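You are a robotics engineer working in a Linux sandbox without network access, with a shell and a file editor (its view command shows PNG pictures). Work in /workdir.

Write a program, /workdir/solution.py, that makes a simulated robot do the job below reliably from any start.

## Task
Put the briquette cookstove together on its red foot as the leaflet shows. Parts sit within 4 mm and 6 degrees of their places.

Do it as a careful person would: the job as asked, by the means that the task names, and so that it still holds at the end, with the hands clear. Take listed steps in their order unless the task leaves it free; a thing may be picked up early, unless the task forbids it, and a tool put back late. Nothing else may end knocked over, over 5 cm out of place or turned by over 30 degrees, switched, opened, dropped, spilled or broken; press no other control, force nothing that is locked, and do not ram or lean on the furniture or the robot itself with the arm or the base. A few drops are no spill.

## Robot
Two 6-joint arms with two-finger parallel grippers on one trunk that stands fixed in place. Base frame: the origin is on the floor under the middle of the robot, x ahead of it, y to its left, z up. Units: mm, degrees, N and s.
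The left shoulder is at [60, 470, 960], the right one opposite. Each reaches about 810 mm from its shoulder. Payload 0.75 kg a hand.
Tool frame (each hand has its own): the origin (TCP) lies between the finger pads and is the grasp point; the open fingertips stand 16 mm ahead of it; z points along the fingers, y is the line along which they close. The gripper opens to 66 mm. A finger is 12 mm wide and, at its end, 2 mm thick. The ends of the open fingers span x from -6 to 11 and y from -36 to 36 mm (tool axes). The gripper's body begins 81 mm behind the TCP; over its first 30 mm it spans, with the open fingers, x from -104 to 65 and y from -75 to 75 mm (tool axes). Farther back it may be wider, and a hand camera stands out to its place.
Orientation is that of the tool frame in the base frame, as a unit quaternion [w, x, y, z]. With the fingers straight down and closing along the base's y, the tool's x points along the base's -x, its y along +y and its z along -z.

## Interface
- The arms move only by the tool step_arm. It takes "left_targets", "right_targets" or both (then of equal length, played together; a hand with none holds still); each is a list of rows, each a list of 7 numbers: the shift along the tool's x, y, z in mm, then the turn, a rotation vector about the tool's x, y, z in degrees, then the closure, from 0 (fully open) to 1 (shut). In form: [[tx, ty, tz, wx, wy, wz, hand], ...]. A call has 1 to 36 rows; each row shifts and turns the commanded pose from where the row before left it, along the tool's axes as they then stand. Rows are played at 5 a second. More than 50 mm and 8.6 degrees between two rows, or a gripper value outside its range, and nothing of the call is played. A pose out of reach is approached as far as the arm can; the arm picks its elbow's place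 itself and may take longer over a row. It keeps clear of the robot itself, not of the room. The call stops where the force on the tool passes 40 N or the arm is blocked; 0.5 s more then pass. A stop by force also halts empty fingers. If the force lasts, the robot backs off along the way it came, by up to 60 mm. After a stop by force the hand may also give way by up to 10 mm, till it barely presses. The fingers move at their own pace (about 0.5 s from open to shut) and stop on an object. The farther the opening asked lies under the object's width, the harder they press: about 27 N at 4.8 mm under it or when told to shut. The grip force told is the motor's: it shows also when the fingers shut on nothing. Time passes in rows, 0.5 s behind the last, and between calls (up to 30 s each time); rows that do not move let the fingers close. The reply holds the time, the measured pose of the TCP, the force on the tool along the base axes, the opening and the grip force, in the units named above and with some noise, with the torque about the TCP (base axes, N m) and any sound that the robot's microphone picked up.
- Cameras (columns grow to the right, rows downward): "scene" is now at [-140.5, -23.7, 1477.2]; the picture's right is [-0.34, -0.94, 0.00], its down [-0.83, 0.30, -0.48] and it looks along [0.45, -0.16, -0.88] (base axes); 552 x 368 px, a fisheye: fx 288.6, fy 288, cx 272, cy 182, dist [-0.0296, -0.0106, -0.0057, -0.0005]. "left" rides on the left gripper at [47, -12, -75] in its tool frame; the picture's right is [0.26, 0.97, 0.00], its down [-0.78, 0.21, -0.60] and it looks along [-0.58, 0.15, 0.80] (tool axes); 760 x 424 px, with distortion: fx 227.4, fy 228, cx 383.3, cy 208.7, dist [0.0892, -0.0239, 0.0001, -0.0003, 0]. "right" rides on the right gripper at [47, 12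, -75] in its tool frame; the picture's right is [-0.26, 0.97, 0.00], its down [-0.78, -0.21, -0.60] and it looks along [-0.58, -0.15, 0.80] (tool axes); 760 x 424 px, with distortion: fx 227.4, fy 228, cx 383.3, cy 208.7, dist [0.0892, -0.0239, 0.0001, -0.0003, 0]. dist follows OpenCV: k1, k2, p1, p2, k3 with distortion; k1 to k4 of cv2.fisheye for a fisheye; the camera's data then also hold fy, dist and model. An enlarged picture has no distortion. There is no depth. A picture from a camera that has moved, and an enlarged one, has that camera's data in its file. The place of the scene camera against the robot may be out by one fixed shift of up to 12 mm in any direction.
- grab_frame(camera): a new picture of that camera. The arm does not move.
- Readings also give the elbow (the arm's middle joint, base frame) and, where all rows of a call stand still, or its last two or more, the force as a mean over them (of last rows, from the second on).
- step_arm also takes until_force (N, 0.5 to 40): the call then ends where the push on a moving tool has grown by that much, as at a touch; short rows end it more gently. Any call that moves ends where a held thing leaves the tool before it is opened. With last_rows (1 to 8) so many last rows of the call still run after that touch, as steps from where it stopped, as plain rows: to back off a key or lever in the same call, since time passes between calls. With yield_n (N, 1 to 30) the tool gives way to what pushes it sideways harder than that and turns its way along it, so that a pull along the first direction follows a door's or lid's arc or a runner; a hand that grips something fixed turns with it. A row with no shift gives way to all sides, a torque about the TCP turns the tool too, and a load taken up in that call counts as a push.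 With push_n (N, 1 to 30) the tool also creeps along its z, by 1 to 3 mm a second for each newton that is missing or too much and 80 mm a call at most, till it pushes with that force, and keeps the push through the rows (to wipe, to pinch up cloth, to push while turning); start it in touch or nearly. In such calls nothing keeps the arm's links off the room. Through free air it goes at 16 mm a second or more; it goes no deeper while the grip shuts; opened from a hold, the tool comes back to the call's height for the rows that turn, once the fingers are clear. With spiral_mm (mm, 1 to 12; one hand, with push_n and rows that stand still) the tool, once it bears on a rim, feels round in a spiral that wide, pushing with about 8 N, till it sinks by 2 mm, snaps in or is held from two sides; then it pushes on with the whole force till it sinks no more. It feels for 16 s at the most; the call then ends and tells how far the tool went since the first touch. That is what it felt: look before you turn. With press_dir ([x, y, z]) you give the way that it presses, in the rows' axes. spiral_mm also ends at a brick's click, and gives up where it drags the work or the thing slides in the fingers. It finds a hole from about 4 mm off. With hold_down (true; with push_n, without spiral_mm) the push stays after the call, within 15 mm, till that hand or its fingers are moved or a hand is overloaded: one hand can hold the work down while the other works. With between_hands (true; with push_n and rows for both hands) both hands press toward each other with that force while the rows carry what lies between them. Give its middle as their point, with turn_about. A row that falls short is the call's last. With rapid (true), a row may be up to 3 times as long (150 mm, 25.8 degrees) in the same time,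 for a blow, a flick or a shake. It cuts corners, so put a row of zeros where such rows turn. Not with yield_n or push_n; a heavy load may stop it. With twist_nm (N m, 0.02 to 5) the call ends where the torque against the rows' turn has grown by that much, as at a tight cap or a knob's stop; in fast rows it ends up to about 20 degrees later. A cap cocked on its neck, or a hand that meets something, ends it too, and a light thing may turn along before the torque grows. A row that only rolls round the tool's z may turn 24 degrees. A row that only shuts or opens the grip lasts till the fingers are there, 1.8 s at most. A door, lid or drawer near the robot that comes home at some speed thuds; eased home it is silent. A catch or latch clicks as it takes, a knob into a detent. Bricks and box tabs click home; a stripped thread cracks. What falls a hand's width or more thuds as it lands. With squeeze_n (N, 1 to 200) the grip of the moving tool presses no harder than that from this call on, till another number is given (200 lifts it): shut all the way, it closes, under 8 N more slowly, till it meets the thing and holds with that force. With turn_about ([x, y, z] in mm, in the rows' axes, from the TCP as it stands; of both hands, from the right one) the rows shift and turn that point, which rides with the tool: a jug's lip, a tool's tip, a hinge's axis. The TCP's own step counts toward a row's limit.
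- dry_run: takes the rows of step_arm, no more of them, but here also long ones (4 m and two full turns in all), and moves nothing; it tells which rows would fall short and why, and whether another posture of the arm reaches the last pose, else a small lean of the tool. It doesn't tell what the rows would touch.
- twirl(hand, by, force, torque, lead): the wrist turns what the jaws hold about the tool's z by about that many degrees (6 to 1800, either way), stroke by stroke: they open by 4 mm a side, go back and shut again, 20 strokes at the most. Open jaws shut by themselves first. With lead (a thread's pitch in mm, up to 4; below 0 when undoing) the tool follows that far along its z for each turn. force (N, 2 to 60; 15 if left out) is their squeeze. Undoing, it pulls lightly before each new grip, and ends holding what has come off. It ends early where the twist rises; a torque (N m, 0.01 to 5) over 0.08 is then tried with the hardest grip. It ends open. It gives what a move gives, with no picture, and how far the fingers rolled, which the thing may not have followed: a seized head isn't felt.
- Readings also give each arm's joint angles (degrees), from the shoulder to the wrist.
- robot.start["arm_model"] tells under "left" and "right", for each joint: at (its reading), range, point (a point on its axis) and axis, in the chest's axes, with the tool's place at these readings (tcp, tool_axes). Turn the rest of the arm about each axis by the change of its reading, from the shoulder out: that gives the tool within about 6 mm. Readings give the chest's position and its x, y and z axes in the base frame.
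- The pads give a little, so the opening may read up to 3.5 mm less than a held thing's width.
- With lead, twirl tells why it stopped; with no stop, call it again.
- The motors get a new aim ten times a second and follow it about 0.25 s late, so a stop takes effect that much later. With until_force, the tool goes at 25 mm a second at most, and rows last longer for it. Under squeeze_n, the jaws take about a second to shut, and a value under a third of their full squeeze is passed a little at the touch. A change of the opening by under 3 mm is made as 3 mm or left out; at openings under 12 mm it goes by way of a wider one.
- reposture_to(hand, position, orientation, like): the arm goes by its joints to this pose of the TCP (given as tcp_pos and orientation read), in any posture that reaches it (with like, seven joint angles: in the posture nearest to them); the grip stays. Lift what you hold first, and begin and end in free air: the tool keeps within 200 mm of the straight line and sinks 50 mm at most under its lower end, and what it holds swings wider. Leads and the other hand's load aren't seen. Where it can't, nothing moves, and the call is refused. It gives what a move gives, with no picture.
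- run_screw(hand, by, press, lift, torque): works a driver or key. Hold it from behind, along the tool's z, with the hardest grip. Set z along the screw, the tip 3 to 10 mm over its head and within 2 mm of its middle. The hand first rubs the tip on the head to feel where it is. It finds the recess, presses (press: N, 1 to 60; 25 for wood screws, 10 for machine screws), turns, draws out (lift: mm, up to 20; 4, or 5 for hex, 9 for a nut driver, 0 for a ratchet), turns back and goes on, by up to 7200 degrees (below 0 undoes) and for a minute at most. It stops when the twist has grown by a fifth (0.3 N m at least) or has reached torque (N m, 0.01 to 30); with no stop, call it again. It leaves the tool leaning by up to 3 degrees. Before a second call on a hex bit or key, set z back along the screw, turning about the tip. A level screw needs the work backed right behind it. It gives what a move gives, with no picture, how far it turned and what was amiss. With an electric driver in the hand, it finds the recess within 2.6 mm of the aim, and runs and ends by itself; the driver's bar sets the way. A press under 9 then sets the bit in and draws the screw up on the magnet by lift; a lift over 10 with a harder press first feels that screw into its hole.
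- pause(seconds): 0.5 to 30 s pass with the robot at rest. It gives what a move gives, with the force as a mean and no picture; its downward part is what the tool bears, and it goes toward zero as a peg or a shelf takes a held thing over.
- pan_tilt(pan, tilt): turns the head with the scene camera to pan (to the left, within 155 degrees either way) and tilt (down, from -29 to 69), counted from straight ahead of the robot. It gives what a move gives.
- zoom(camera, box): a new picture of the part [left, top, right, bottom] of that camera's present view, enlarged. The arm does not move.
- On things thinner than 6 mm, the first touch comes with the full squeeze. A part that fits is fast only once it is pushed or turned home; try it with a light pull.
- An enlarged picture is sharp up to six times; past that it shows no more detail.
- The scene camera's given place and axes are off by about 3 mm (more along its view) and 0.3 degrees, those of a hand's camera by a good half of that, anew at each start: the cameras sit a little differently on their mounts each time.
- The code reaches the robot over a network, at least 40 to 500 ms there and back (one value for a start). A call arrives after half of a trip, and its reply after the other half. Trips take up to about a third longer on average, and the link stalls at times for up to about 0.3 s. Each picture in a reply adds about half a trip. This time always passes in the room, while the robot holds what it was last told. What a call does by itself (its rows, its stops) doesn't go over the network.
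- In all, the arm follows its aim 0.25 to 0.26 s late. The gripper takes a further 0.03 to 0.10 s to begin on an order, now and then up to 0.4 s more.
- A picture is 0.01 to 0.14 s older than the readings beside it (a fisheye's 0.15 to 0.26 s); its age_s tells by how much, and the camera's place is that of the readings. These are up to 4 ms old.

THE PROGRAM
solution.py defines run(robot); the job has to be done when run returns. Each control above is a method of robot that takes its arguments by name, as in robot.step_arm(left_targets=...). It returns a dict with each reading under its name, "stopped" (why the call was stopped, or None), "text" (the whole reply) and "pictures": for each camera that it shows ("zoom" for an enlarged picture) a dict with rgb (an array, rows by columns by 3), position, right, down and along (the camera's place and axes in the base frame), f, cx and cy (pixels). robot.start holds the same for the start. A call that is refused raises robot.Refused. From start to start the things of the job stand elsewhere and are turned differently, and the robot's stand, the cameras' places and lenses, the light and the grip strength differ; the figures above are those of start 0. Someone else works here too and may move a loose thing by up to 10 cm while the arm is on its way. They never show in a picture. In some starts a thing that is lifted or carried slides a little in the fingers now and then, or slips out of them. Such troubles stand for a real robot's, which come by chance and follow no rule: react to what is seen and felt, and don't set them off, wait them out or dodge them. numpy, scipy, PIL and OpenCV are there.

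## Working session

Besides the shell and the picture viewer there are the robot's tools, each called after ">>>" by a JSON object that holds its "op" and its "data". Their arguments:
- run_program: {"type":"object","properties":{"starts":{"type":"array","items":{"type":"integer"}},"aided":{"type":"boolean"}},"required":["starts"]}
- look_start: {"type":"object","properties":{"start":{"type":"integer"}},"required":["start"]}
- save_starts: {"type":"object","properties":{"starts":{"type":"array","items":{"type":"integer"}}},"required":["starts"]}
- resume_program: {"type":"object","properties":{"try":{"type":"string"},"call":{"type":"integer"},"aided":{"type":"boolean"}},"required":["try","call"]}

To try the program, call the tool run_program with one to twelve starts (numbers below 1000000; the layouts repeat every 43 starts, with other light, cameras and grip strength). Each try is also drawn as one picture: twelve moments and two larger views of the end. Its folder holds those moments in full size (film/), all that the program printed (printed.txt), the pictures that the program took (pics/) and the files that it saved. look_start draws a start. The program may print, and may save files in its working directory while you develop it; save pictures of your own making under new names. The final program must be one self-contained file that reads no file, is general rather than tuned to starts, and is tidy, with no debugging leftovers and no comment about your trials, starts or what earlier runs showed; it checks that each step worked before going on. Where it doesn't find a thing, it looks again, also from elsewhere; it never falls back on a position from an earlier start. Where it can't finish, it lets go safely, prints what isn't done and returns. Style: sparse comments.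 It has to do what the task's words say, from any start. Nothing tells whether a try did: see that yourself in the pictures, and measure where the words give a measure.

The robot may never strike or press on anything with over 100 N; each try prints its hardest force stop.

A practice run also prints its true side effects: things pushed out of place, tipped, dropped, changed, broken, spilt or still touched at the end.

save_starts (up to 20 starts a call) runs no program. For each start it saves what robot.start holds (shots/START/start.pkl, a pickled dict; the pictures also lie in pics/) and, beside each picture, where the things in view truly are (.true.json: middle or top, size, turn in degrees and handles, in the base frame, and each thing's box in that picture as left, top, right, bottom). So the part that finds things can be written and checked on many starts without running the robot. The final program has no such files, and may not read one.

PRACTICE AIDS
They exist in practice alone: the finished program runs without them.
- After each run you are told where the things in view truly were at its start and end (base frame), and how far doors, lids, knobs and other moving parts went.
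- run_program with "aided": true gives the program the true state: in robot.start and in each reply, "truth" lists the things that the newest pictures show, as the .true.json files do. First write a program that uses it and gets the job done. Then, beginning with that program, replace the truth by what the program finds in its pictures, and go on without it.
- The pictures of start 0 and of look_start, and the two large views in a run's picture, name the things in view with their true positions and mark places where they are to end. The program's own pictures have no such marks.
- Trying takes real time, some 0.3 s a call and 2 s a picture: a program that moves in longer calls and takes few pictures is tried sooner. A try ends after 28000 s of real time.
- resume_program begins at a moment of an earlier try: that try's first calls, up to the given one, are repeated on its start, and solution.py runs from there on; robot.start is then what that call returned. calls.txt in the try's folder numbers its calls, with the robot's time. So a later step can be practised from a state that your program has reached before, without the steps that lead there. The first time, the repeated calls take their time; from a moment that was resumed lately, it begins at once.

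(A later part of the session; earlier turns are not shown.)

```bash
cd /workdir && cat src/c_vision.py
```

```text
# ---------------------------------------------------------------- pictures and pose fitting

class Node:
    """A frame that rides on its parent, with or without a shape."""

    def __init__(self, name, T=np.eye(4), parent=None, shape=None, margin=0.0):
        self.name, self.T, self.parent, self.shape, self.margin = name, T.copy(), parent, shape, margin
        self.at = None

    def world(self):
        return self.parent.world() @ self.T if self.parent else self.T

    def rides_on(self, other):
        return self is other or (self.parent is not None and self.parent.rides_on(other))

    def nudge(self, d):
        self.T = self.T @ screw(d)


class Belief:
    """The joint covariance of all that is estimated. A frame counts six: mm and degrees about its own axes."""

    def __init__(self):
        self.cov, self.items = np.zeros((0, 0)), []

    def add(self, item, spread):
        item.at = slice(len(self.cov), len(self.cov) + len(spread))
        self.cov = np.pad(self.cov, (0, len(spread)))
        self.items.append(item)
        self.loosen(item, spread)
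        return item

    def loosen(self, item, spread, frame=None):
        root = np.diag(spread) if frame is None else adjoint(inv(item.world()) @ frame) * spread
        self.cov[item.at, item.at] += root @ root.T

    def stir(self, node, shift, turn):
        """Allows for a slide and a turn on the level."""
        self.loosen(node, (shift, shift, 0, 0, 0, turn), pose(p=apply(node.world(), node.shape.centre)))

    def reset(self, node, T, parent, spread=(0,) * 6):
        node.T, node.parent = T.copy(), parent
        self.cov[node.at] = self.cov[:, node.at] = 0
        self.loosen(node, spread)

    def twist(self, node, frame):
        """How the node moves with each estimated quantity, told in the given frame."""
        G = np.zeros((6, len(self.cov)))
        while node:
            if node.at:
                G[:, node.at] += adjoint(inv(frame) @ node.world())
            node = node.parent
        return G

    def between(self, node, other, frame=None):
        frame = node.world() if frame is None else frame
        return self.twist(node, frame) - self.twist(other, frame)

    def spread(self, node, other):
        G = self.between(node, other)
        return np.sqrt(np.maximum(np.diag(G @ self.cov @ G.T), 0))

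    def replace(self, node, G):
        self.cov[node.at] = G @ self.cov
        self.cov[:, node.at] = self.cov @ G.T

    def attach(self, node, parent):
        self.replace(node, self.between(node, parent))
        node.T, node.parent = inv(parent.world()) @ node.world() if parent else node.world(), parent

    def state(self):
        return self.cov.copy(), [dict(vars(item)) for item in self.items]

    def restore(self, state):
        self.cov = state[0].copy()
        for item, values in zip(self.items, state[1]):
            vars(item).update(values)

    def nudge(self, x):
        for item in self.items:
            item.nudge(x[item.at])


def camera_pose(pic):
    u, _, v = np.linalg.svd(np.c_[pic['right'], pic['down'], pic['along']])
    return pose(u @ v, pic['position'])


class View:
    """A picture and the frame of the camera that took it."""

    def __init__(self, pic, camera):
        self.pic, self.camera, self.f = pic, camera, pic['f']
        self.size = np.array(pic['rgb'].shape[1::-1])
        c = np.log(cv2.GaussianBlur(pic['rgb'].astype(np.float32), (0, 0), 0.7) + 14)
        self.tint = np.dstack([c.mean(2), c[..., 0] - c[..., 1], c[..., 1] - c[..., 2]]) * np.float32(CHANNELS)
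        self.blurs = {}

    def blurred(self, blur):
        if blur not in self.blurs:
            self.blurs[blur] = cv2.GaussianBlur(self.tint, (0, 0), 0.7 * blur)
        return self.blurs[blur]

    def pixels(self, X):
        pic = self.pic
        z = np.maximum(X[..., 2], 1e-3)
        a, b = X[..., 0] / z, X[..., 1] / z
        if pic.get('model') == 'fisheye':
            r = np.hypot(a, b) + 1e-9
            t = np.arctan(r)
            g = t * np.polyval([*pic['dist'][::-1], 1], t * t) / r
            a, b = a * g, b * g
        elif 'dist' in pic:
            k1, k2, p1, p2, k3 = pic['dist']
            r2 = np.minimum(a * a + b * b, 3.6)
            g = 1 + k1 * r2 + k2 * r2 ** 2 + k3 * r2 ** 3
            a, b = a * g + 2 * p1 * a * b + p2 * (r2 + 2 * a * a), b * g + p1 * (r2 + 2 * b * b) + 2 * p2 * a * b
        return np.stack([pic['cx'] + self.f * a, pic['cy'] + pic.get('fy', self.f) * b], -1)

    def project(self, P):
        return self.pixels(apply(inv(self.camera.world()), P))

    def inside(self, uv, border=3):
        return ((uv > border) & (uv < self.size - 1 - border)).all(-1)

    def sample(self, uv, image=None):
        uv = uv.astype(np.float32)
        return cv2.remap(self.tint if image is None else image, uv[..., 0], uv[..., 1], cv2.INTER_LINEAR,
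                         borderMode=cv2.BORDER_REPLICATE)


def first_hit(bodies, eye, rays, grow):
    best, what, who = np.full(len(rays), np.inf), np.zeros(len(rays), int), np.full(len(rays), None)
    for body in bodies:
        T = inv(body.world())
        o, d = apply(T, eye), rays @ T[:3, :3].T
        to = body.shape.centre - o
        near = np.flatnonzero(to @ to - np.maximum(d @ to, 0) ** 2 < (body.shape.radius + body.margin + 1) ** 2)
        if len(near):
            t, material = body.shape.cast(o, d[near], body.margin or grow)
            nearer = t < best[near]
            best[near[nearer]], what[near[nearer]], who[near[nearer]] = t[nearer], material[nearer], body
    return best, what, who


class Trace:
    """The edge points of one body that a view should show, with the change of colour expected across each."""

    def __init__(self, view, body, others, count=260):
        self.view, self.body = view, body
        W, C, shape = body.world(), view.camera.world(), body.shape
        eye = C[:3, 3]
        self.scale = view.f / max(apply(inv(C), apply(W, shape.centre))[2], 0.5 * norm(apply(W, shape.centre) - eye))
        P, D, edge = shape.edges(apply(inv(W), eye), max(3.0 / self.scale, shape.radius * 12 / count))
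        X, along = apply(W, P), D @ W[:3, :3].T
        rays, depth = unit(X - eye), norm(X - eye)
        across = np.cross(rays, along)
        keep = view.inside(view.project(X)) & (rays @ C[:3, 2] > 0.4) & (norm(across) > 0.25)
        P, D, edge, X, rays, depth, across = (a[keep] for a in (P, D, edge, X, rays, depth, unit(across)))
        keep = first_hit(others, eye, rays, -0.35)[0] > depth - 0.5
        P, D, edge, X, depth, across = (a[keep] for a in (P, D, edge, X, depth, across))
        step = across * max(0.9, 1.2 / self.scale)
        sides = [first_hit(others, eye, unit(X + s * step - eye), 0.0) for s in (1, -1)]
        keep = np.all([(t > depth - np.where(who == body, 24, 7)) & (m != ROBOT) for t, m, who in sides], 0)
        ma, mb = sides[0][1], sides[1][1]
        self.P, self.D, self.edge, self.across = P[keep], D[keep], edge[keep], (across @ W[:3, :3])[keep]
        ma, mb = ma[keep], mb[keep]
        change = (TINT[ma] - TINT[mb]) * CHANNELS
        self.signed = (norm(change) > 0.3) & ((ma != STEEL) & (mb != STEEL) | (norm(change) > 0.9))
        self.change = unit(change)
        self.outline = (ma != mb) | (shape.material == STEEL)
        self.place()

    def place(self):
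        T = inv(self.view.camera.world()) @ self.body.world()
        self.X = apply(T, self.P)
        self.uv = self.view.pixels(self.X)
        self.t = unit(self.view.pixels(apply(T, self.P + 0.2 * self.D)) - self.uv)
        n = self.t[:, ::-1] * (1, -1)
        side = self.view.pixels(apply(T, self.P + 0.2 * self.across)) - self.uv
        self.n = n * np.where((n * side).sum(1) < 0, -1, 1)[:, None]

    def jacobian(self):
        """How each point moves in the picture as the body shifts and turns."""
        R = self.view.camera.world()[:3, :3].T @ self.body.world()[:3, :3]
        slope = np.stack([self.view.pixels(self.X + 0.1 * e) - self.uv for e in R.T], 2) * 10
        return np.concatenate([slope, np.radians(np.cross(self.P[:, None], slope))], 2)

    def agreement(self, uv, blur):
        """For each of several placings of the points, how much of an edge the blurred picture has there."""
        d, image = self.n[:, None] * 1.2 * blur, self.view.blurred(blur)
        r = self.response(self.view.sample(uv + d, image) - self.view.sample(uv - d, image))
        return np.where(self.outline, 1.0, 0.4) @ np.tanh(r / np.where(self.signed, 0.3, 0.15)[:, None])

    def response(self, g):
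        signed = np.einsum('n...c,nc->n...', g, self.change)
        shape = (-1,) + (1,) * (signed.ndim - 1)
        return np.where(self.signed.reshape(shape), signed, norm(g))

    def match(self, reach):
        """Finds the picture's edge along each normal, within reach pixels."""
        self.place()
        n = int(np.ceil(reach)) + 2
        s = np.arange(-n, n + 1.0)
        uv = self.uv[:, None] + s[:, None] * self.n[:, None]
        profile = sum(self.view.sample(uv + k * self.t[:, None]) for k in (-1.5, 0, 1.5)) / 3
        r = self.response(profile[:, 2:] - profile[:, :-2])
        a, b, c, s = r[:, :-2], r[:, 1:-1], r[:, 2:], s[2:-2]
        worth = np.where((b >= a) & (b > c), np.sqrt(np.clip(b, 0, 0.6)), 0) * np.exp(-0.7 * (s / reach) ** 2)
        k = worth.argmax(1)
        i = np.arange(len(k))
        a, b, c = a[i, k], b[i, k], c[i, k]
        self.offset = s[k] + np.clip((a - c) / (2 * np.minimum(a - 2 * b + c, -1e-6)), -0.5, 0.5)
        self.strength = np.clip((b - 0.03) / 0.12, 0, 1) * (worth[i, k] > 0)
        self.found = self.uv + self.offset[:, None] * self.n

    def detail(self):
        """For each point, how clear an edge lies right on it."""
        close = max(1.5, 0.6 * self.scale)
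        self.match(close)
        return self.strength * (np.abs(self.offset) < close)

    def support(self, tolerance):
        """How many of the outline points have an edge close by, and how many there are."""
        close = max(1.2, tolerance * self.scale)
        self.match(close)
        good = (np.abs(self.offset) < close) & (self.strength > 0.15)
        return (good & self.outline).sum(), self.outline.sum()


def traces_of(views, bodies, others, count=260):
    traces = []
    for view in views:
        C = view.camera.world()
        for body in bodies:
            X = apply(inv(C) @ body.world(), body.shape.centre)
            slack = view.f * body.shape.radius / max(X[2], 1)
            if X[2] > 10 and view.inside(view.pixels(X), -slack):
                traces.append(Trace(view, body, others, count))
    return [t for t in traces if len(t.P) >= 4]


class Fit:
    """Moves what is believed, as far as its covariance allows, until the bodies' edges lie on those in the views."""

    def __init__(self, belief, views, bodies, others):
        self.belief, self.views, self.bodies, self.others = belief, views, bodies, others
        size, axes = np.linalg.eigh(belief.cov)
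        self.root = axes[:, size > 1e-8] * np.sqrt(size[size > 1e-8])
        self.before = belief.state()
        self.x = np.zeros(self.root.shape[1])
        self.H = np.eye(len(self.x))
        self.traces, self.merit, self.missed = [], 0.0, []

    def undo(self):
        self.after = self.belief.state()
        self.belief.restore(self.before)
        return self

    def adopt(self):
        self.belief.restore(self.after)
        self.belief.cov = self.root @ np.linalg.solve(self.H, self.root.T)
        return self

    def move(self, dx):
        self.x = self.x + dx
        self.belief.nudge(self.root @ dx)

    def trace(self, count):
        self.traces = traces_of(self.views, self.bodies, self.others, count)
        for t in self.traces:
            t.G = self.belief.between(t.body, t.view.camera) @ self.root

    def step(self, reach):
        H, g = np.eye(len(self.x)), -self.x
        for t in self.traces:
            t.place()
            r = ((t.found - t.uv) * t.n).sum(1)
            gate = max(0.7 + reach / 3, 0.7 * reach * t.scale)
            noise = np.hypot(0.5, 0.25 * t.scale) * np.sqrt(1 + len(r) / 40)
            w = t.strength * np.where(t.outline, 1, 0.5) / (1 + (r / gate) ** 2) ** 2 / noise ** 2
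            J = np.einsum('nik,ni->nk', t.jacobian(), t.n)
            known = J.T @ (J * w[:, None])
            damp = t.G.T @ np.linalg.inv(np.eye(6) + known * 0.12 ** 2)
            H, g = H + damp @ known @ t.G, g + damp @ J.T @ (w * r)
        self.H = H
        self.move(np.linalg.solve(H, g))

    def search(self, tries=2500):
        """A wide search over what is believed possible, from blurred to sharp."""
        self.trace(90)
        if not self.traces:
            return self
        rng = np.random.default_rng(0)
        Js = [t.jacobian() @ t.G for t in self.traces]
        count = sum(len(J) for J in Js)
        size, axes = np.linalg.eigh(sum(np.einsum('nik,nil->kl', J, J) for J in Js) / count)
        axes = axes[:, size > min(0.5, 0.1 * size.max())]
        Js = [J @ axes for J in Js]
        swing = {v: np.sqrt(np.concatenate([(J ** 2).sum((1, 2)) for t, J in zip(self.traces, Js) if t.view is v]).mean())
                 for v in {t.view for t in self.traces}}
        x = rng.normal(size=(tries, axes.shape[1])) * 1.3
        x[0] = 0
        for level in (0.16, 0.11, 0.075, 0.05, 0.03):
            score, H = 0, np.eye(x.shape[1])
            for t, J in zip(self.traces, Js):
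                blur = max(1, round(level * swing[t.view]))
                score = score + t.agreement((t.uv[..., None] + J @ x.T).transpose(0, 2, 1), blur) / count
                H += np.einsum('nik,nil->kl', J, J) * 3 / (count * blur ** 2)
            best = x[np.argsort(0.003 * (x ** 2).sum(1) - score)[:tries // 60]]
            x = np.repeat(best, 24, 0)
            x = np.vstack([best, x + rng.multivariate_normal(0 * x[0], np.linalg.inv(H), len(x))])
        self.move(axes @ x[0])
        return self

    def refine(self, reaches=(4, 2.5, 1.5, 1)):
        """Reaches are in mm at the body."""
        for reach in reaches:
            self.trace(260)
            for _ in range(2):
                for t in self.traces:
                    t.match(max(1.6 + reach / 2, reach * t.scale))
                self.step(reach)
                self.step(reach)
        return self

    def support(self, body=None, tolerance=0.9):
        """The share of the outline that the pictures confirm, and the number of points behind it."""
        counts = [t.support(tolerance) for t in self.traces if body in (None, t.body)]
        good, total = np.sum(counts, 0) if counts else (0, 0)
        return good / max(total, 1), total

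    def confirms(self, body):
        share, count = self.support(body)
        return share > 0.55 and count >= 10

    def refutes(self, body, tolerance=0.9):
        share, count = self.support(body, tolerance)
        return share < 0.45 and count >= 20
```

```bash
cd /workdir && cat src/d_table.py src/e_arm.py
```

```text
# ---------------------------------------------------------------- finding things on the table

class TableMap:
    """The scene camera's picture laid flat on the table, as differences from the bare table's colour."""
    CELL = 4.0

    def __init__(self, view):
        self.view = view
        self.xy = np.stack(np.meshgrid(np.arange(160, 860, self.CELL), np.arange(-760, 760, self.CELL), indexing='ij'), -1)
        x, y = self.xy.transpose(2, 0, 1)
        tint = self.layer(0)
        middle = (x > 380) & (x < 720) & (np.abs(y) < 560)
        terms = np.stack([(x / 500) ** i * (y / 500) ** j for i in range(3) for j in range(3 - i)], -1)
        self.bare = np.median(tint[middle], 0)
        for limit in (0.25, 0.15, 0.1):
            clean = middle & (norm(tint - self.bare) < limit)
            self.bare = terms @ np.linalg.lstsq(terms[clean], tint[clean], rcond=None)[0]
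        self.clear = norm(tint - self.bare) < 0.25
        self.edge = x[(self.clear[:, np.abs(y[0]) < 450].mean(1) > 0.5).argmax(), 0] + 8

    def is_bare(self, spot, radius):
        return self.clear[norm(self.xy - spot) < radius].mean() > 0.9

    def layer(self, height):
        return self.view.sample(self.view.project(np.dstack([self.xy, np.full(self.xy.shape[:2], TABLE + height)])))

    def spots(self, material, radius, height, count):
        """The likeliest places of a thing of that colour and size."""
        change = (self.layer(height) - self.bare).astype(np.float32)
        change[self.xy[..., 0] < self.edge] = 0
        differs = np.minimum(norm(change) / 0.3, 1)
        n = int(radius / self.CELL) + 6
        r = np.hypot(*np.mgrid[-n:n + 1, -n:n + 1]) * self.CELL
        disc, around = r <= radius, (r > radius + 8) & (r < radius + 22)
        colour = cv2.filter2D(change, -1, disc / disc.sum())
        score = cv2.filter2D(differs, -1, disc / disc.sum() - 0.6 * around / around.sum())
        wanted = TINT[material] * CHANNELS
        score -= 0.3 * norm(colour - wanted) / norm(wanted).clip(0.7)
        found = []
        for _ in range(count):
            spot = self.xy[np.unravel_index(score.argmax(), score.shape)]
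            score[norm(self.xy - spot) < max(radius, 30)] = -np.inf
            found.append(spot)
        return found


# ---------------------------------------------------------------- the arms

class Trouble(Exception):
    """A step that did not work out."""


UPPER, FORE, WRIST, BEND = 305.9, 300.0, 199.8, 11.23
LOWEST, HIGHEST = np.array([-170, -100, 24, -165, 14, -168]), np.array([170, 68, 170, 165, 120, 168])
PLAY = np.array([0.13, 1.2, 0.24, 0.1, 0.08, 0.1])
OPEN = 66.0


def tool(p, heading, tilt):
    """Fingers down, closing level, and leant by tilt so that they point towards the heading."""
    return pose(rot_z(heading) @ rot_y(180 - tilt), p)


class Arm:
    """One arm. Its joint offsets and the shift of its base are learnt from what its camera sees."""

    def __init__(self, robot, belief, side):
        start = robot.start
        self.robot, self.belief, self.side, self.name = robot, belief, side, 'left' if side > 0 else 'right'
        self.shoulder = np.add(start['chest position'], (60, 470 * side, 0))
        self.error = np.zeros(9)
        belief.add(self, (1.3, 0.5, 0.5, 3.5, 2.5, 2, 7, 5, 2))
        self.commanded = self.pose_in(start)
        self.q = self.inverse(self.commanded)
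        self.hand = belief.add(Node('hand', self.commanded), (0.6, 0.6, 0.6, 0.2, 0.2, 0.2))
        G = belief.twist(self.hand, self.hand.T)
        G[:, self.at] = self.sensitivity(self.q)
        belief.replace(self.hand, G)
        self.mount = inv(self.commanded) @ camera_pose(start['pictures'][self.name])
        self.camera = belief.add(Node(self.name, self.mount, self.hand), (1.3, 1.3, 1.8, 0.25, 0.25, 0.25))
        self.shapes = make_finger(1), make_finger(-1), make_palm(side), make_link(FORE, 38), make_link(UPPER, 38)
        self.lag, self.heading = np.array([0, -0.7, 0.2, 0, -0.2, 0]), np.zeros(6)
        self.free_lag = self.lag
        self.opening = self.asked = start[self.name + '_opening']
        self.held = self.grip = self.taken = None

    def nudge(self, d):
        self.error = self.error + d

    def pose_in(self, reply):
        w, x, y, z = reply[self.name + '_orientation']
        return pose(Rotation.from_quat([x, y, z, w]).as_matrix(), reply[self.name + '_tcp_pos'])

    def frames(self, q):
        upper = pose(rot_z(q[0]) @ rot_y(q[1] + BEND), self.shoulder)
        fore = pose(rot_z(q[0]) @ rot_y(q[1] + q[2]), apply(upper, UPPER * UP))
        R = fore[:3, :3] @ rot_z(q[3]) @ rot_y(q[4]) @ rot_z(q[5])
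        return pose(R, apply(fore, FORE * UP) + WRIST * R[:, 2]), fore, upper

    def inverse(self, T):
        d = T[:3, 3] - WRIST * T[:3, 2] - self.shoulder
        span = norm(d)
        if not 20 < span < UPPER + FORE:
            return None
        rise = np.degrees(np.arctan2(norm(d[:2]), d[2]))
        upper = rise - np.degrees(np.arccos((UPPER ** 2 + span ** 2 - FORE ** 2) / (2 * UPPER * span)))
        fore = rise + np.degrees(np.arccos((FORE ** 2 + span ** 2 - UPPER ** 2) / (2 * FORE * span)))
        M = (rot_z(bearing(d)) @ rot_y(fore)).T @ T[:3, :3]
        return np.array([bearing(d), upper - BEND, fore - upper + BEND, bearing(M[:, 2]), lean_of(M), bearing((-M[2, 0], M[2, 1]))])

    def model(self, q):
        return shifted(self.frames(q + self.error[:6])[0], self.error[6:])

    def sensitivity(self, q):
        back = inv(self.model(q))
        turns = [unscrew(back @ self.model(q + 0.1 * e)) * 10 for e in np.eye(6)]
        return np.c_[np.transpose(turns), np.vstack([back[:3, :3], np.zeros((3, 3))])]

    def joints_for(self, T):
        """The joint readings at which the hand is truly at T, or None."""
        residual = inv(self.model(self.q)) @ self.hand.T
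        q = self.inverse(shifted(T @ inv(residual), -self.error[6:]))
        if q is not None:
            q = q - self.error[:6]
            if ((q > LOWEST) & (q < HIGHEST)).all():
                return q

    def strain(self, T):
        """How awkward the posture for T is: little when easy, infinite when out of reach."""
        q = self.joints_for(T)
        if q is None:
            return np.inf
        over = np.maximum([(52 - q[2]) / 14, (38 - q[4]) / 12, (abs(q[3]) - 50) / 40, (abs(q[5]) - 110) / 30, (q[2] - 150) / 10], 0)
        return (over ** 2).sum() + (q[5] / 200) ** 2

    def bodies(self, T=None, opening=None):
        """The arm's own solids, as it is or as it would be at T."""
        q = self.q if T is None else self.joints_for(T)
        return self.bodies_at(q, self.hand if T is None else Node('hand', T), self.opening if opening is None else opening)

    def bodies_at(self, q, hand, opening):
        _, fore, upper = self.frames(q)
        fingers = [Node('finger', flat(0, s * opening / 2, 0), hand, shape, 2.0) for s, shape in zip((1, -1), self.shapes)]
        return fingers + [Node('palm', parent=hand, shape=self.shapes[2], margin=8.0),
                          Node('link', fore, None, self.shapes[3], 12.0), Node('link', upper, None, self.shapes[4], 12.0)]

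    def follow(self, reading):
        """Carries the hand's estimated pose over to a new reading."""
        q = self.inverse(reading)
        if q is None:
            raise Trouble('the %s arm is at full stretch' % self.name)
        old, new = self.model(self.q), self.model(q)
        step = unscrew(inv(old) @ new)
        way = norm(step[:3]) + 3 * norm(step[3:])
        kept = np.exp(-way / 200)
        G = kept * self.belief.twist(self.hand, self.hand.T)
        G[:, self.at] = self.sensitivity(q) - kept * self.sensitivity(self.q)
        self.belief.replace(self.hand, G)
        self.belief.loosen(self.hand, np.repeat([0.8, 0.25], 3) * np.sqrt(1 - kept ** 2 + 0.03 * min(way, 2)))
        self.hand.T, self.q = new @ screw(kept * unscrew(inv(old) @ self.hand.T)), q

    def take(self, reply):
        self.follow(self.pose_in(reply))
        self.opening = reply[self.name + '_opening']
        self.force = np.array(reply[self.name + '_wrist_force'])

    def send(self, rows):
        closure = max(1 - self.asked / OPEN, 0.0)
        for i in range(0, len(rows), 36):
            batch = [[*map(float, row), closure] for row in rows[i:i + 36]]
            reply = self.robot.step_arm(**{self.name + '_targets': batch})
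            self.take(reply)
            if reply['stopped']:
                self.commanded = self.pose_in(reply)
                raise Trouble('the %s arm was %s' % (self.name, reply['stopped']))

    def rows_to(self, T):
        step = unscrew(inv(self.commanded) @ T)
        n = int(max(norm(step[:3]) / 48, norm(step[3:]) / 8.4)) + 1
        self.commanded = T
        return [np.r_[rotvec(np.radians(step[3:]) * i / n).T @ step[:3], step[3:]] / n for i in range(n)]

    def play(self, way, pace=30.0):
        """Moves through the joint readings of way, pace mm a row, leading each joint by its play and its learnt lag."""
        rows, q = [], self.q
        for goal in way:
            length = norm(self.model(goal)[:3, 3] - self.model(q)[:3, 3])
            n = int(max(length, 7 * np.abs(goal - q).max()) / pace) + 1
            self.heading = np.clip(self.heading + (goal - q) / 0.06, -1, 1)
            for point in np.linspace(q, goal, n + 1)[1:]:
                rows += self.rows_to(self.frames(point + self.lag + PLAY * self.heading)[0])
            q = goal
        self.send(rows + [np.zeros(6)])
        self.lag = self.lag + 0.7 * np.clip(q - self.q, -1.5, 1.5)

    def reach(self, T):
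        q = self.joints_for(T)
        if q is None:
            raise Trouble('a place is out of the %s arm\'s reach' % self.name)
        return q

    def straight(self, T, pace=12.0):
        start = self.hand.T
        step = unscrew(inv(start) @ T)
        n = int(norm(step[:3]) / 15) + 1
        self.play([self.reach(start @ screw(step * (i + 1) / n)) for i in range(n)], pace)

    def lift(self, height):
        """Goes straight up, and on till the sag under a load is made good."""
        goal = shifted(self.hand.T, UP * height)
        for _ in range(3):
            self.straight(goal)
            if self.miss(goal)[2] > -7:
                break
        self.free_lag = self.lag

    def ease(self, T, point=(0, 0, 0)):
        """A short step that brings a point of the hand to its place, sparing the shoulder a reversal through its play."""
        goal = self.reach(T)
        back = self.q[1] - goal[1]
        if 0 < back < 0.6:
            J = adjoint(inv(pose(T[:3, :3].T, point))) @ self.sensitivity(goal)[:, :6] * np.c_[[3, 3, 0.5, 1.5, 1.5, 1.5]]
            goal = goal + back * np.insert(np.linalg.lstsq(np.delete(J, 1, 1), -J[:, 1], rcond=None)[0], 1, 1)
        self.play([goal], 8.0)

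    def miss(self, T, point=(0, 0, 0)):
        return apply(self.hand.T, point) - apply(T, point)

    def descend(self, T, tolerance, point=(0, 0, 0), stride=12.0):
        """Comes down to T in ever shorter steps, then corrects until the point is within tolerance."""
        for _ in range(int(self.miss(T, point)[2] / stride) + 5):
            height = self.miss(T, point)[2]
            self.ease(shifted(T, UP * (max(height - stride, height / 3) if height > 6 else 0)), point)
            if norm(self.miss(T, point) * (1, 1, 0.5)) < tolerance:
                return

    def wiggle(self, radius):
        """Leads the hand once round a small level circle."""
        start = self.commanded
        way = [shifted(start, polar(radius, a)) for a in range(0, 361, 45)] + [start, start]
        self.send([row for T in way for row in self.rows_to(T)])

    def relax(self):
        """Takes off whatever push the hand bears on things with."""
        self.heading, self.lag = np.zeros(6), self.free_lag
        self.play([self.q])
        self.lag = self.free_lag

    def fingers(self, opening):
        self.asked = opening
        self.send([np.zeros(6)] * 3)

    def is_gripping(self):
        return max(self.grip.width - 4.5, 1.0) < self.opening < self.grip.width + 4
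```

```bash
cd /workdir && cat src/f_bench.py
```

```text
# ---------------------------------------------------------------- the workbench: seeing and travelling

# Of each loose thing: the radius and height of its blot in the table map, and the turn after which it looks the same.
LOOSE = dict(foot=(78, 12, 120), grate=(52, 10, 120), ring=(54, 14, 120), block=(42, 20, 180), holder=(42, 12, 180),
             liner=(42, 36, 0), jacket=(56, 50, 0), cup=(30, 11, 0))
RACKS = dict(block=('pillar', 6), holder=('rest', 10))


def clearance(movers, obstacles, table=True):
    """The least gap between two sets of bodies, beyond their margins."""
    gap = 80.0
    placed = [(o, o.world()) for o in obstacles]
    centres = np.array([apply(W, o.shape.centre) for o, W in placed]).reshape(-1, 3)
    radii = np.array([o.shape.radius + o.margin for o in obstacles])
    for body in movers:
        W = body.world()
        P = apply(W, body.shape.points)
        if table:
            gap = min(gap, P[:, 2].min() - TABLE - body.margin)
        for i in np.flatnonzero(norm(centres - apply(W, body.shape.centre)) - radii - body.shape.radius - body.margin < gap):
            near = P[norm(P - centres[i]) < radii[i] + gap + body.margin]
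            if len(near):
                other, frame = placed[i]
                gap = min(gap, other.shape.distance(apply(inv(frame), near)).min() - body.margin - other.margin)
    return gap


class Bench:
    def __init__(self, robot):
        self.robot, self.belief, self.shapes = robot, Belief(), make_shapes()
        self.left, self.right = self.arms = [Arm(robot, self.belief, side) for side in (1, -1)]
        self.lenses = dict(robot.start['pictures'])
        self.things = {name: self.add(name) for name in LOOSE}
        self.stock = {name: [thing] for name, thing in self.things.items()}
        for rack, (name, z) in RACKS.items():
            self.stock[name] = [self.add(name, flat(0, k * RACK_PITCH, z), self.things[rack], (0.5, 0.5, 0, 1.2, 1.2, 1.5))
                                for k in (-1, 0, 1)]
        self.parts, self.missing = [], list(self.things.values())
        self.leaflet = Node('leaflet', flat(900, 0, TABLE), None, Shape(BARE).box((250, 900), 0, 290))
        self.scene = None

    def other(self, arm):
        return self.arms[arm is self.left]

    def add(self, name, T=np.eye(4), parent=None, spread=(0,) * 6):
        return self.belief.add(Node(name, T, parent, self.shapes[name]), spread)

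    def group(self, node):
        return [p for p in self.parts if p.rides_on(node)]

    def apart_from(self, node):
        return [p for p in self.parts if not p.rides_on(node)]

    def loose(self):
        return [p for p in self.parts if p.parent is None]

    def solids(self):
        return self.parts + self.left.bodies() + self.right.bodies()

    # ------------------------------------------------------------ pictures

    def snap(self, camera, points=None):
        """A new picture, enlarged round the points if there are any."""
        if points is None:
            pic = self.robot.grab_frame(camera=camera.name)['pictures'][camera.name]
        else:
            lens = View(self.lenses[camera.name], camera)
            uv = np.clip(lens.project(points), 0, lens.size - 1)
            frame = np.array([1.0, 1.0]) if camera is self.scene else lens.size / lens.size[1]
            half = frame * np.clip((np.ptp(uv, axis=0) / 2 / frame).max() + 6, 36, lens.size[1] / 2 - 2)
            middle = np.clip((uv.min(0) + uv.max(0)) / 2, half, lens.size - 1 - half)
            box = [int(v) for v in (*(middle - half), *(middle + half))]
            pic = self.robot.zoom(camera=camera.name, box=box)['pictures']['zoom']
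        for arm in self.arms:
            if camera is arm.camera:
                arm.follow(camera_pose(pic) @ inv(arm.mount))
        return View(pic, camera)

    def extent(self, bodies, margin=0.0):
        P = np.vstack([apply(b.world(), b.shape.corners) for b in bodies])
        return np.vstack([P + margin * s * e for e in np.eye(3) for s in (1, -1)])

    def doubt(self, body, camera):
        spread = self.belief.spread(body, camera)
        return norm(spread[:3]) + np.radians(norm(spread[3:])) * body.shape.radius

    def fit(self, views, focus, bodies=None):
        """The better of a fit from the present belief and one after a wide search; it is not yet adopted."""
        doubt = max(self.doubt(body, view.camera) for view in views for body in focus)
        fits = []
        for wide in (False, True):
            fit = Fit(self.belief, views, bodies or self.parts, self.solids())
            (fit.search().refine((4,)) if wide else fit).refine((2.5, 1.5, 1))
            fit.missed = [body for body in focus if not fit.confirms(body)]
            fit.merit = (min(fit.support(body)[0] for body in focus) + fit.support()[0]) / 2 - 0.2 * bool(fit.missed)
            fits.append(fit.undo())
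            if fit.merit > 0.85 and doubt < 8:
                break
        return max(fits, key=lambda f: f.merit)

    def loose_fit(self, views, focus):
        """A fit that allows for hands that are further off than believed, and for a part that has slid in the fingers."""
        state = self.belief.state()
        for arm in self.arms:
            self.belief.loosen(arm.hand, (3, 3, 3, 1, 1, 1))
        for arm in self.arms:
            if arm.held in focus:
                standing = self.apart_from(arm.held)
                if len(focus) > 1:
                    self.fit(views, [body for body in focus if body in standing], standing).adopt()
                self.belief.reset(arm.held, arm.taken, arm.hand)
                self.belief.loosen(arm.held, (4.5, 1, 4.5, 3, 10, 3), arm.hand.T)
        fit = self.fit(views, focus)
        self.belief.restore(state)
        return fit

    def look(self, cameras, focus, points):
        """Fits all that the cameras see round the points. The bodies in focus have to be where they are believed to be."""
        for thing in self.loose():
            self.belief.stir(thing, 0.15, 0.1)
        views = [self.snap(c, None if max(self.doubt(b, c) for b in focus) > 14 else points) for c in cameras]
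        fit = self.fit(views, focus)
        if fit.merit < 0.85:
            second = self.loose_fit(views, focus)
            fit = second if second.merit > fit.merit + 0.03 else fit
        if fit.missed:
            raise Trouble('the %s is not seen where it should be' % fit.missed[0].name)
        fit.adopt()
        doubted = [thing for thing in self.loose() if fit.refutes(thing)]
        for thing in doubted:
            self.belief.stir(thing, 3, 2)
        if doubted:
            self.review()

    # ------------------------------------------------------------ the survey

    def overview(self, test):
        """Enlarged views of the whole table, and the loose things for which the test of their fit holds."""
        views = [self.snap(self.scene, [(x, y + dy, TABLE) for x in (330, 760) for dy in (-250, 250)]) for y in (380, 0, -380)]
        fit = Fit(self.belief, views, self.parts, self.solids()).refine((1.5,))
        picked = [thing for thing in self.loose() if test(fit, thing)]
        fit.undo()
        return views, picked

    def review(self):
        for thing in self.overview(lambda fit, thing: fit.refutes(thing, 4))[1]:
            raise Trouble('the %s has been moved' % thing.name)

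    def survey(self):
        """With the arms out of the way, finds every loose thing that is not where it was last seen."""
        for arm in self.arms:
            self.park(arm)
        if self.scene is None:
            self.robot.pan_tilt(pan=0, tilt=48)
            self.robot.pause(seconds=0.5)
            self.lenses['scene'] = self.robot.grab_frame(camera='scene')['pictures']['scene']
            self.scene = self.belief.add(Node('scene', camera_pose(self.lenses['scene'])), (6, 6, 6, 0.3, 0.3, 0.3))
        self.map = TableMap(self.snap(self.scene))
        views, moved = self.overview(lambda fit, thing: fit.support(thing)[1] >= 20 and not fit.confirms(thing))
        for thing in moved:
            self.lose(thing)
        self.missing = [thing for thing in self.missing if not self.find(thing, views)]
        for thing in self.missing:
            raise Trouble('the %s is not to be found' % thing.name)

    def lose(self, thing):
        self.parts = self.apart_from(thing)
        self.missing.append(thing)

    def find(self, thing, views):
        radius, height, period = LOOSE[thing.name]
        group = [thing] + [part for parts in self.stock.values() for part in parts if part is not thing and part.rides_on(thing)]
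        solids, guesses = self.solids() + group, []
        spots = self.map.spots(thing.shape.material, radius, height, 8)
        for spot in sorted(spots, key=lambda s: norm(s - thing.world()[:2, 3]) > 40):
            if any(norm(other.T[:2, 3] - spot) < 40 for other in self.loose()):
                continue
            view = min(views, key=lambda v: norm(v.project(np.r_[spot, TABLE]) - v.size / 2))
            for yaw in range(0, period or 1, 30):
                self.belief.reset(thing, flat(*spot, TABLE, yaw), None, (22, 22, 0, 0, 0, 10 if period else 0))
                fit = Fit(self.belief, [view], group, solids).search(1200).refine((5, 2.5, 1.5))
                share, count = fit.support()
                guesses.append((share * min(count / 60, 1), thing.T))
                fit.undo()
            if max(share for share, _ in guesses) > 0.75:
                break
        for _, T in sorted(guesses, key=lambda g: -g[0])[:3]:
            self.belief.reset(thing, T, None, (5, 5, 0, 0, 0, 3 if period else 0))
            views = [self.snap(self.scene, self.extent(group, 15))]
            rough = Fit(self.belief, views, group, solids).search(1200).refine((4, 2))
            if period == 120:
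                thing.T = self.best_twist(views, [thing], solids, range(-60, 60, 3))
            if len(group) > 1:
                thing.T = self.best_twist(views, group, solids, range(0, 360, period or 360))
            fit = Fit(self.belief, views, group, solids).refine()
            if fit.confirms(thing):
                fit.undo().adopt()
                self.parts += group
                return True
            rough.undo()
        return False

    def best_twist(self, views, bodies, solids, yaws):
        """The first body's pose, turned about its axis to where the views show the most edges, inner ones too."""
        body, T, scores = bodies[0], bodies[0].T, []
        for yaw in yaws:
            body.T = T @ flat(0, 0, 0, yaw)
            scores.append(np.concatenate([[0], *(t.detail() for t in traces_of(views, bodies, solids))]).mean())
        body.T = T
        return T @ flat(0, 0, 0, yaws[np.argmax(scores)])

    # ------------------------------------------------------------ travelling

    def obstacles(self, arm):
        return self.apart_from(arm.hand) + [self.leaflet] + self.other(arm).bodies()

    def room(self, arm, q, obstacles):
        hand = Node('hand', arm.model(q))
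        load = [Node(p.name, p.T, hand, p.shape) for p in self.group(arm.hand)]
        return clearance(arm.bodies_at(q, hand, max(arm.opening, arm.asked)) + load, obstacles)

    def raised(self, arm, T, height):
        """Joints for T lifted to that height, drawn in and stood upright as far as the reach needs."""
        T = shifted(T, UP * max(height - T[2, 3], 0))
        inward = unit((arm.shoulder - T[:3, 3]) * (1, 1, 0))
        for pull in range(0, 300, 15):
            for upright in (0, 10, 20):
                q = arm.joints_for(shifted(T @ pose(rot_y(upright)), pull * inward))
                if q is not None:
                    return q
        return arm.q

    def route(self, arm, T):
        """The lowest way to T that keeps well clear of everything, and by how much it falls short of that."""
        goal, obstacles = arm.reach(T), self.obstacles(arm)
        wanted = (30 if arm.held else 18) + (1.5 * norm(self.belief.spread(arm.hand, self.scene)[:3]) if self.scene else 0)
        ends = [(arm.model(q)[:3, 3], self.room(arm, q, obstacles)) for q in (arm.q, goal)]
        ways = []
        for height in min(arm.hand.T[2, 3], T[2, 3]) + np.array([0, 30, 60, 90, 120, 160, 200, 250, 300]):
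            way = [arm.q, self.raised(arm, arm.hand.T, height), self.raised(arm, T, height), goal]
            shortfall = 0
            for a, b in zip(way, way[1:]):
                for q in np.linspace(a, b, int(np.abs(b - a).max() / 2.5) + 2)[1:]:
                    p = arm.model(q)[:3, 3]
                    needed = min(wanted, *(gap + 0.2 * norm((p - end)[:2]) - 2 for end, gap in ends))
                    shortfall = max(shortfall, needed - self.room(arm, q, obstacles))
            ways.append((shortfall, way))
            if shortfall <= 0:
                break
        return min(ways, key=lambda w: w[0])

    def travel(self, arm, T, first=True):
        """Goes to T, after sending the other arm away if it is in the way."""
        goal, other = arm.reach(T), self.other(arm)
        if first and self.room(arm, goal, other.bodies()) < min(15, self.room(arm, goal, [])):
            self.park(other, False)
        shortfall, way = self.route(arm, T)
        if first and shortfall > 4:
            self.park(other, False)
            shortfall, way = self.route(arm, T)
        if shortfall > 10:
            raise Trouble('there is no clear way for the %s hand' % arm.name)
        arm.play([b for a, b in zip(way, way[1:]) if np.abs(b - a).max() > 0.3] or [goal], 16 if arm.held else 30)
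        arm.free_lag = arm.lag

    def park(self, arm, first=True):
        T = tool((280, 590 * arm.side, 1030), 28 * arm.side, 0)
        if norm(arm.miss(T)) > 30:
            self.travel(arm, T, first)

    def watch(self, arm, target, ghosts, eye):
        """Posts the idle hand where its camera sees the target points past the ghosts, from another side than eye."""
        middle = target.mean(0)
        solids = self.apart_from(self.other(arm).hand) + ghosts
        posts = []
        for turn, distance, elevation, sight in product(range(-60, 61, 15), (220, 270, 330), (20, 30, 42), (42, 54)):
            heading = bearing(middle - arm.shoulder) + turn
            camera = middle + distance * polar(-np.cos(np.radians(elevation)), heading, np.sin(np.radians(elevation)))
            T = tool(camera, heading, 90 - elevation - sight) @ pose(p=-arm.mount[:3, 3])
            cost = 0.5 * arm.strain(T) + distance / 200 + elevation / 40 + 1.5 * (unit(camera - middle) @ unit(eye - middle)) ** 2
            posts.append((cost + 0.5 * min(norm(arm.miss(T)) / 60, 1), T, camera))
        best = (np.inf, None)
        for cost, T, camera in sorted(posts, key=lambda p: p[0]):
            if cost >= best[0]:
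                break
            hidden = first_hit(solids, camera, unit(target - camera), -0.5)[0] < norm(target - camera) - 25
            cost += 4 * hidden.mean()
            if cost < best[0] and clearance(arm.bodies(T, OPEN), solids + [self.leaflet]) > 28 and self.route(arm, T)[0] < 5:
                best = (cost, T)
        if best[1] is None:
            self.park(arm, False)
            return self.scene
        if norm(arm.miss(best[1])) > 20:
            self.travel(arm, best[1], False)
        if arm.asked < OPEN:
            arm.fingers(OPEN)
        return arm.camera
```

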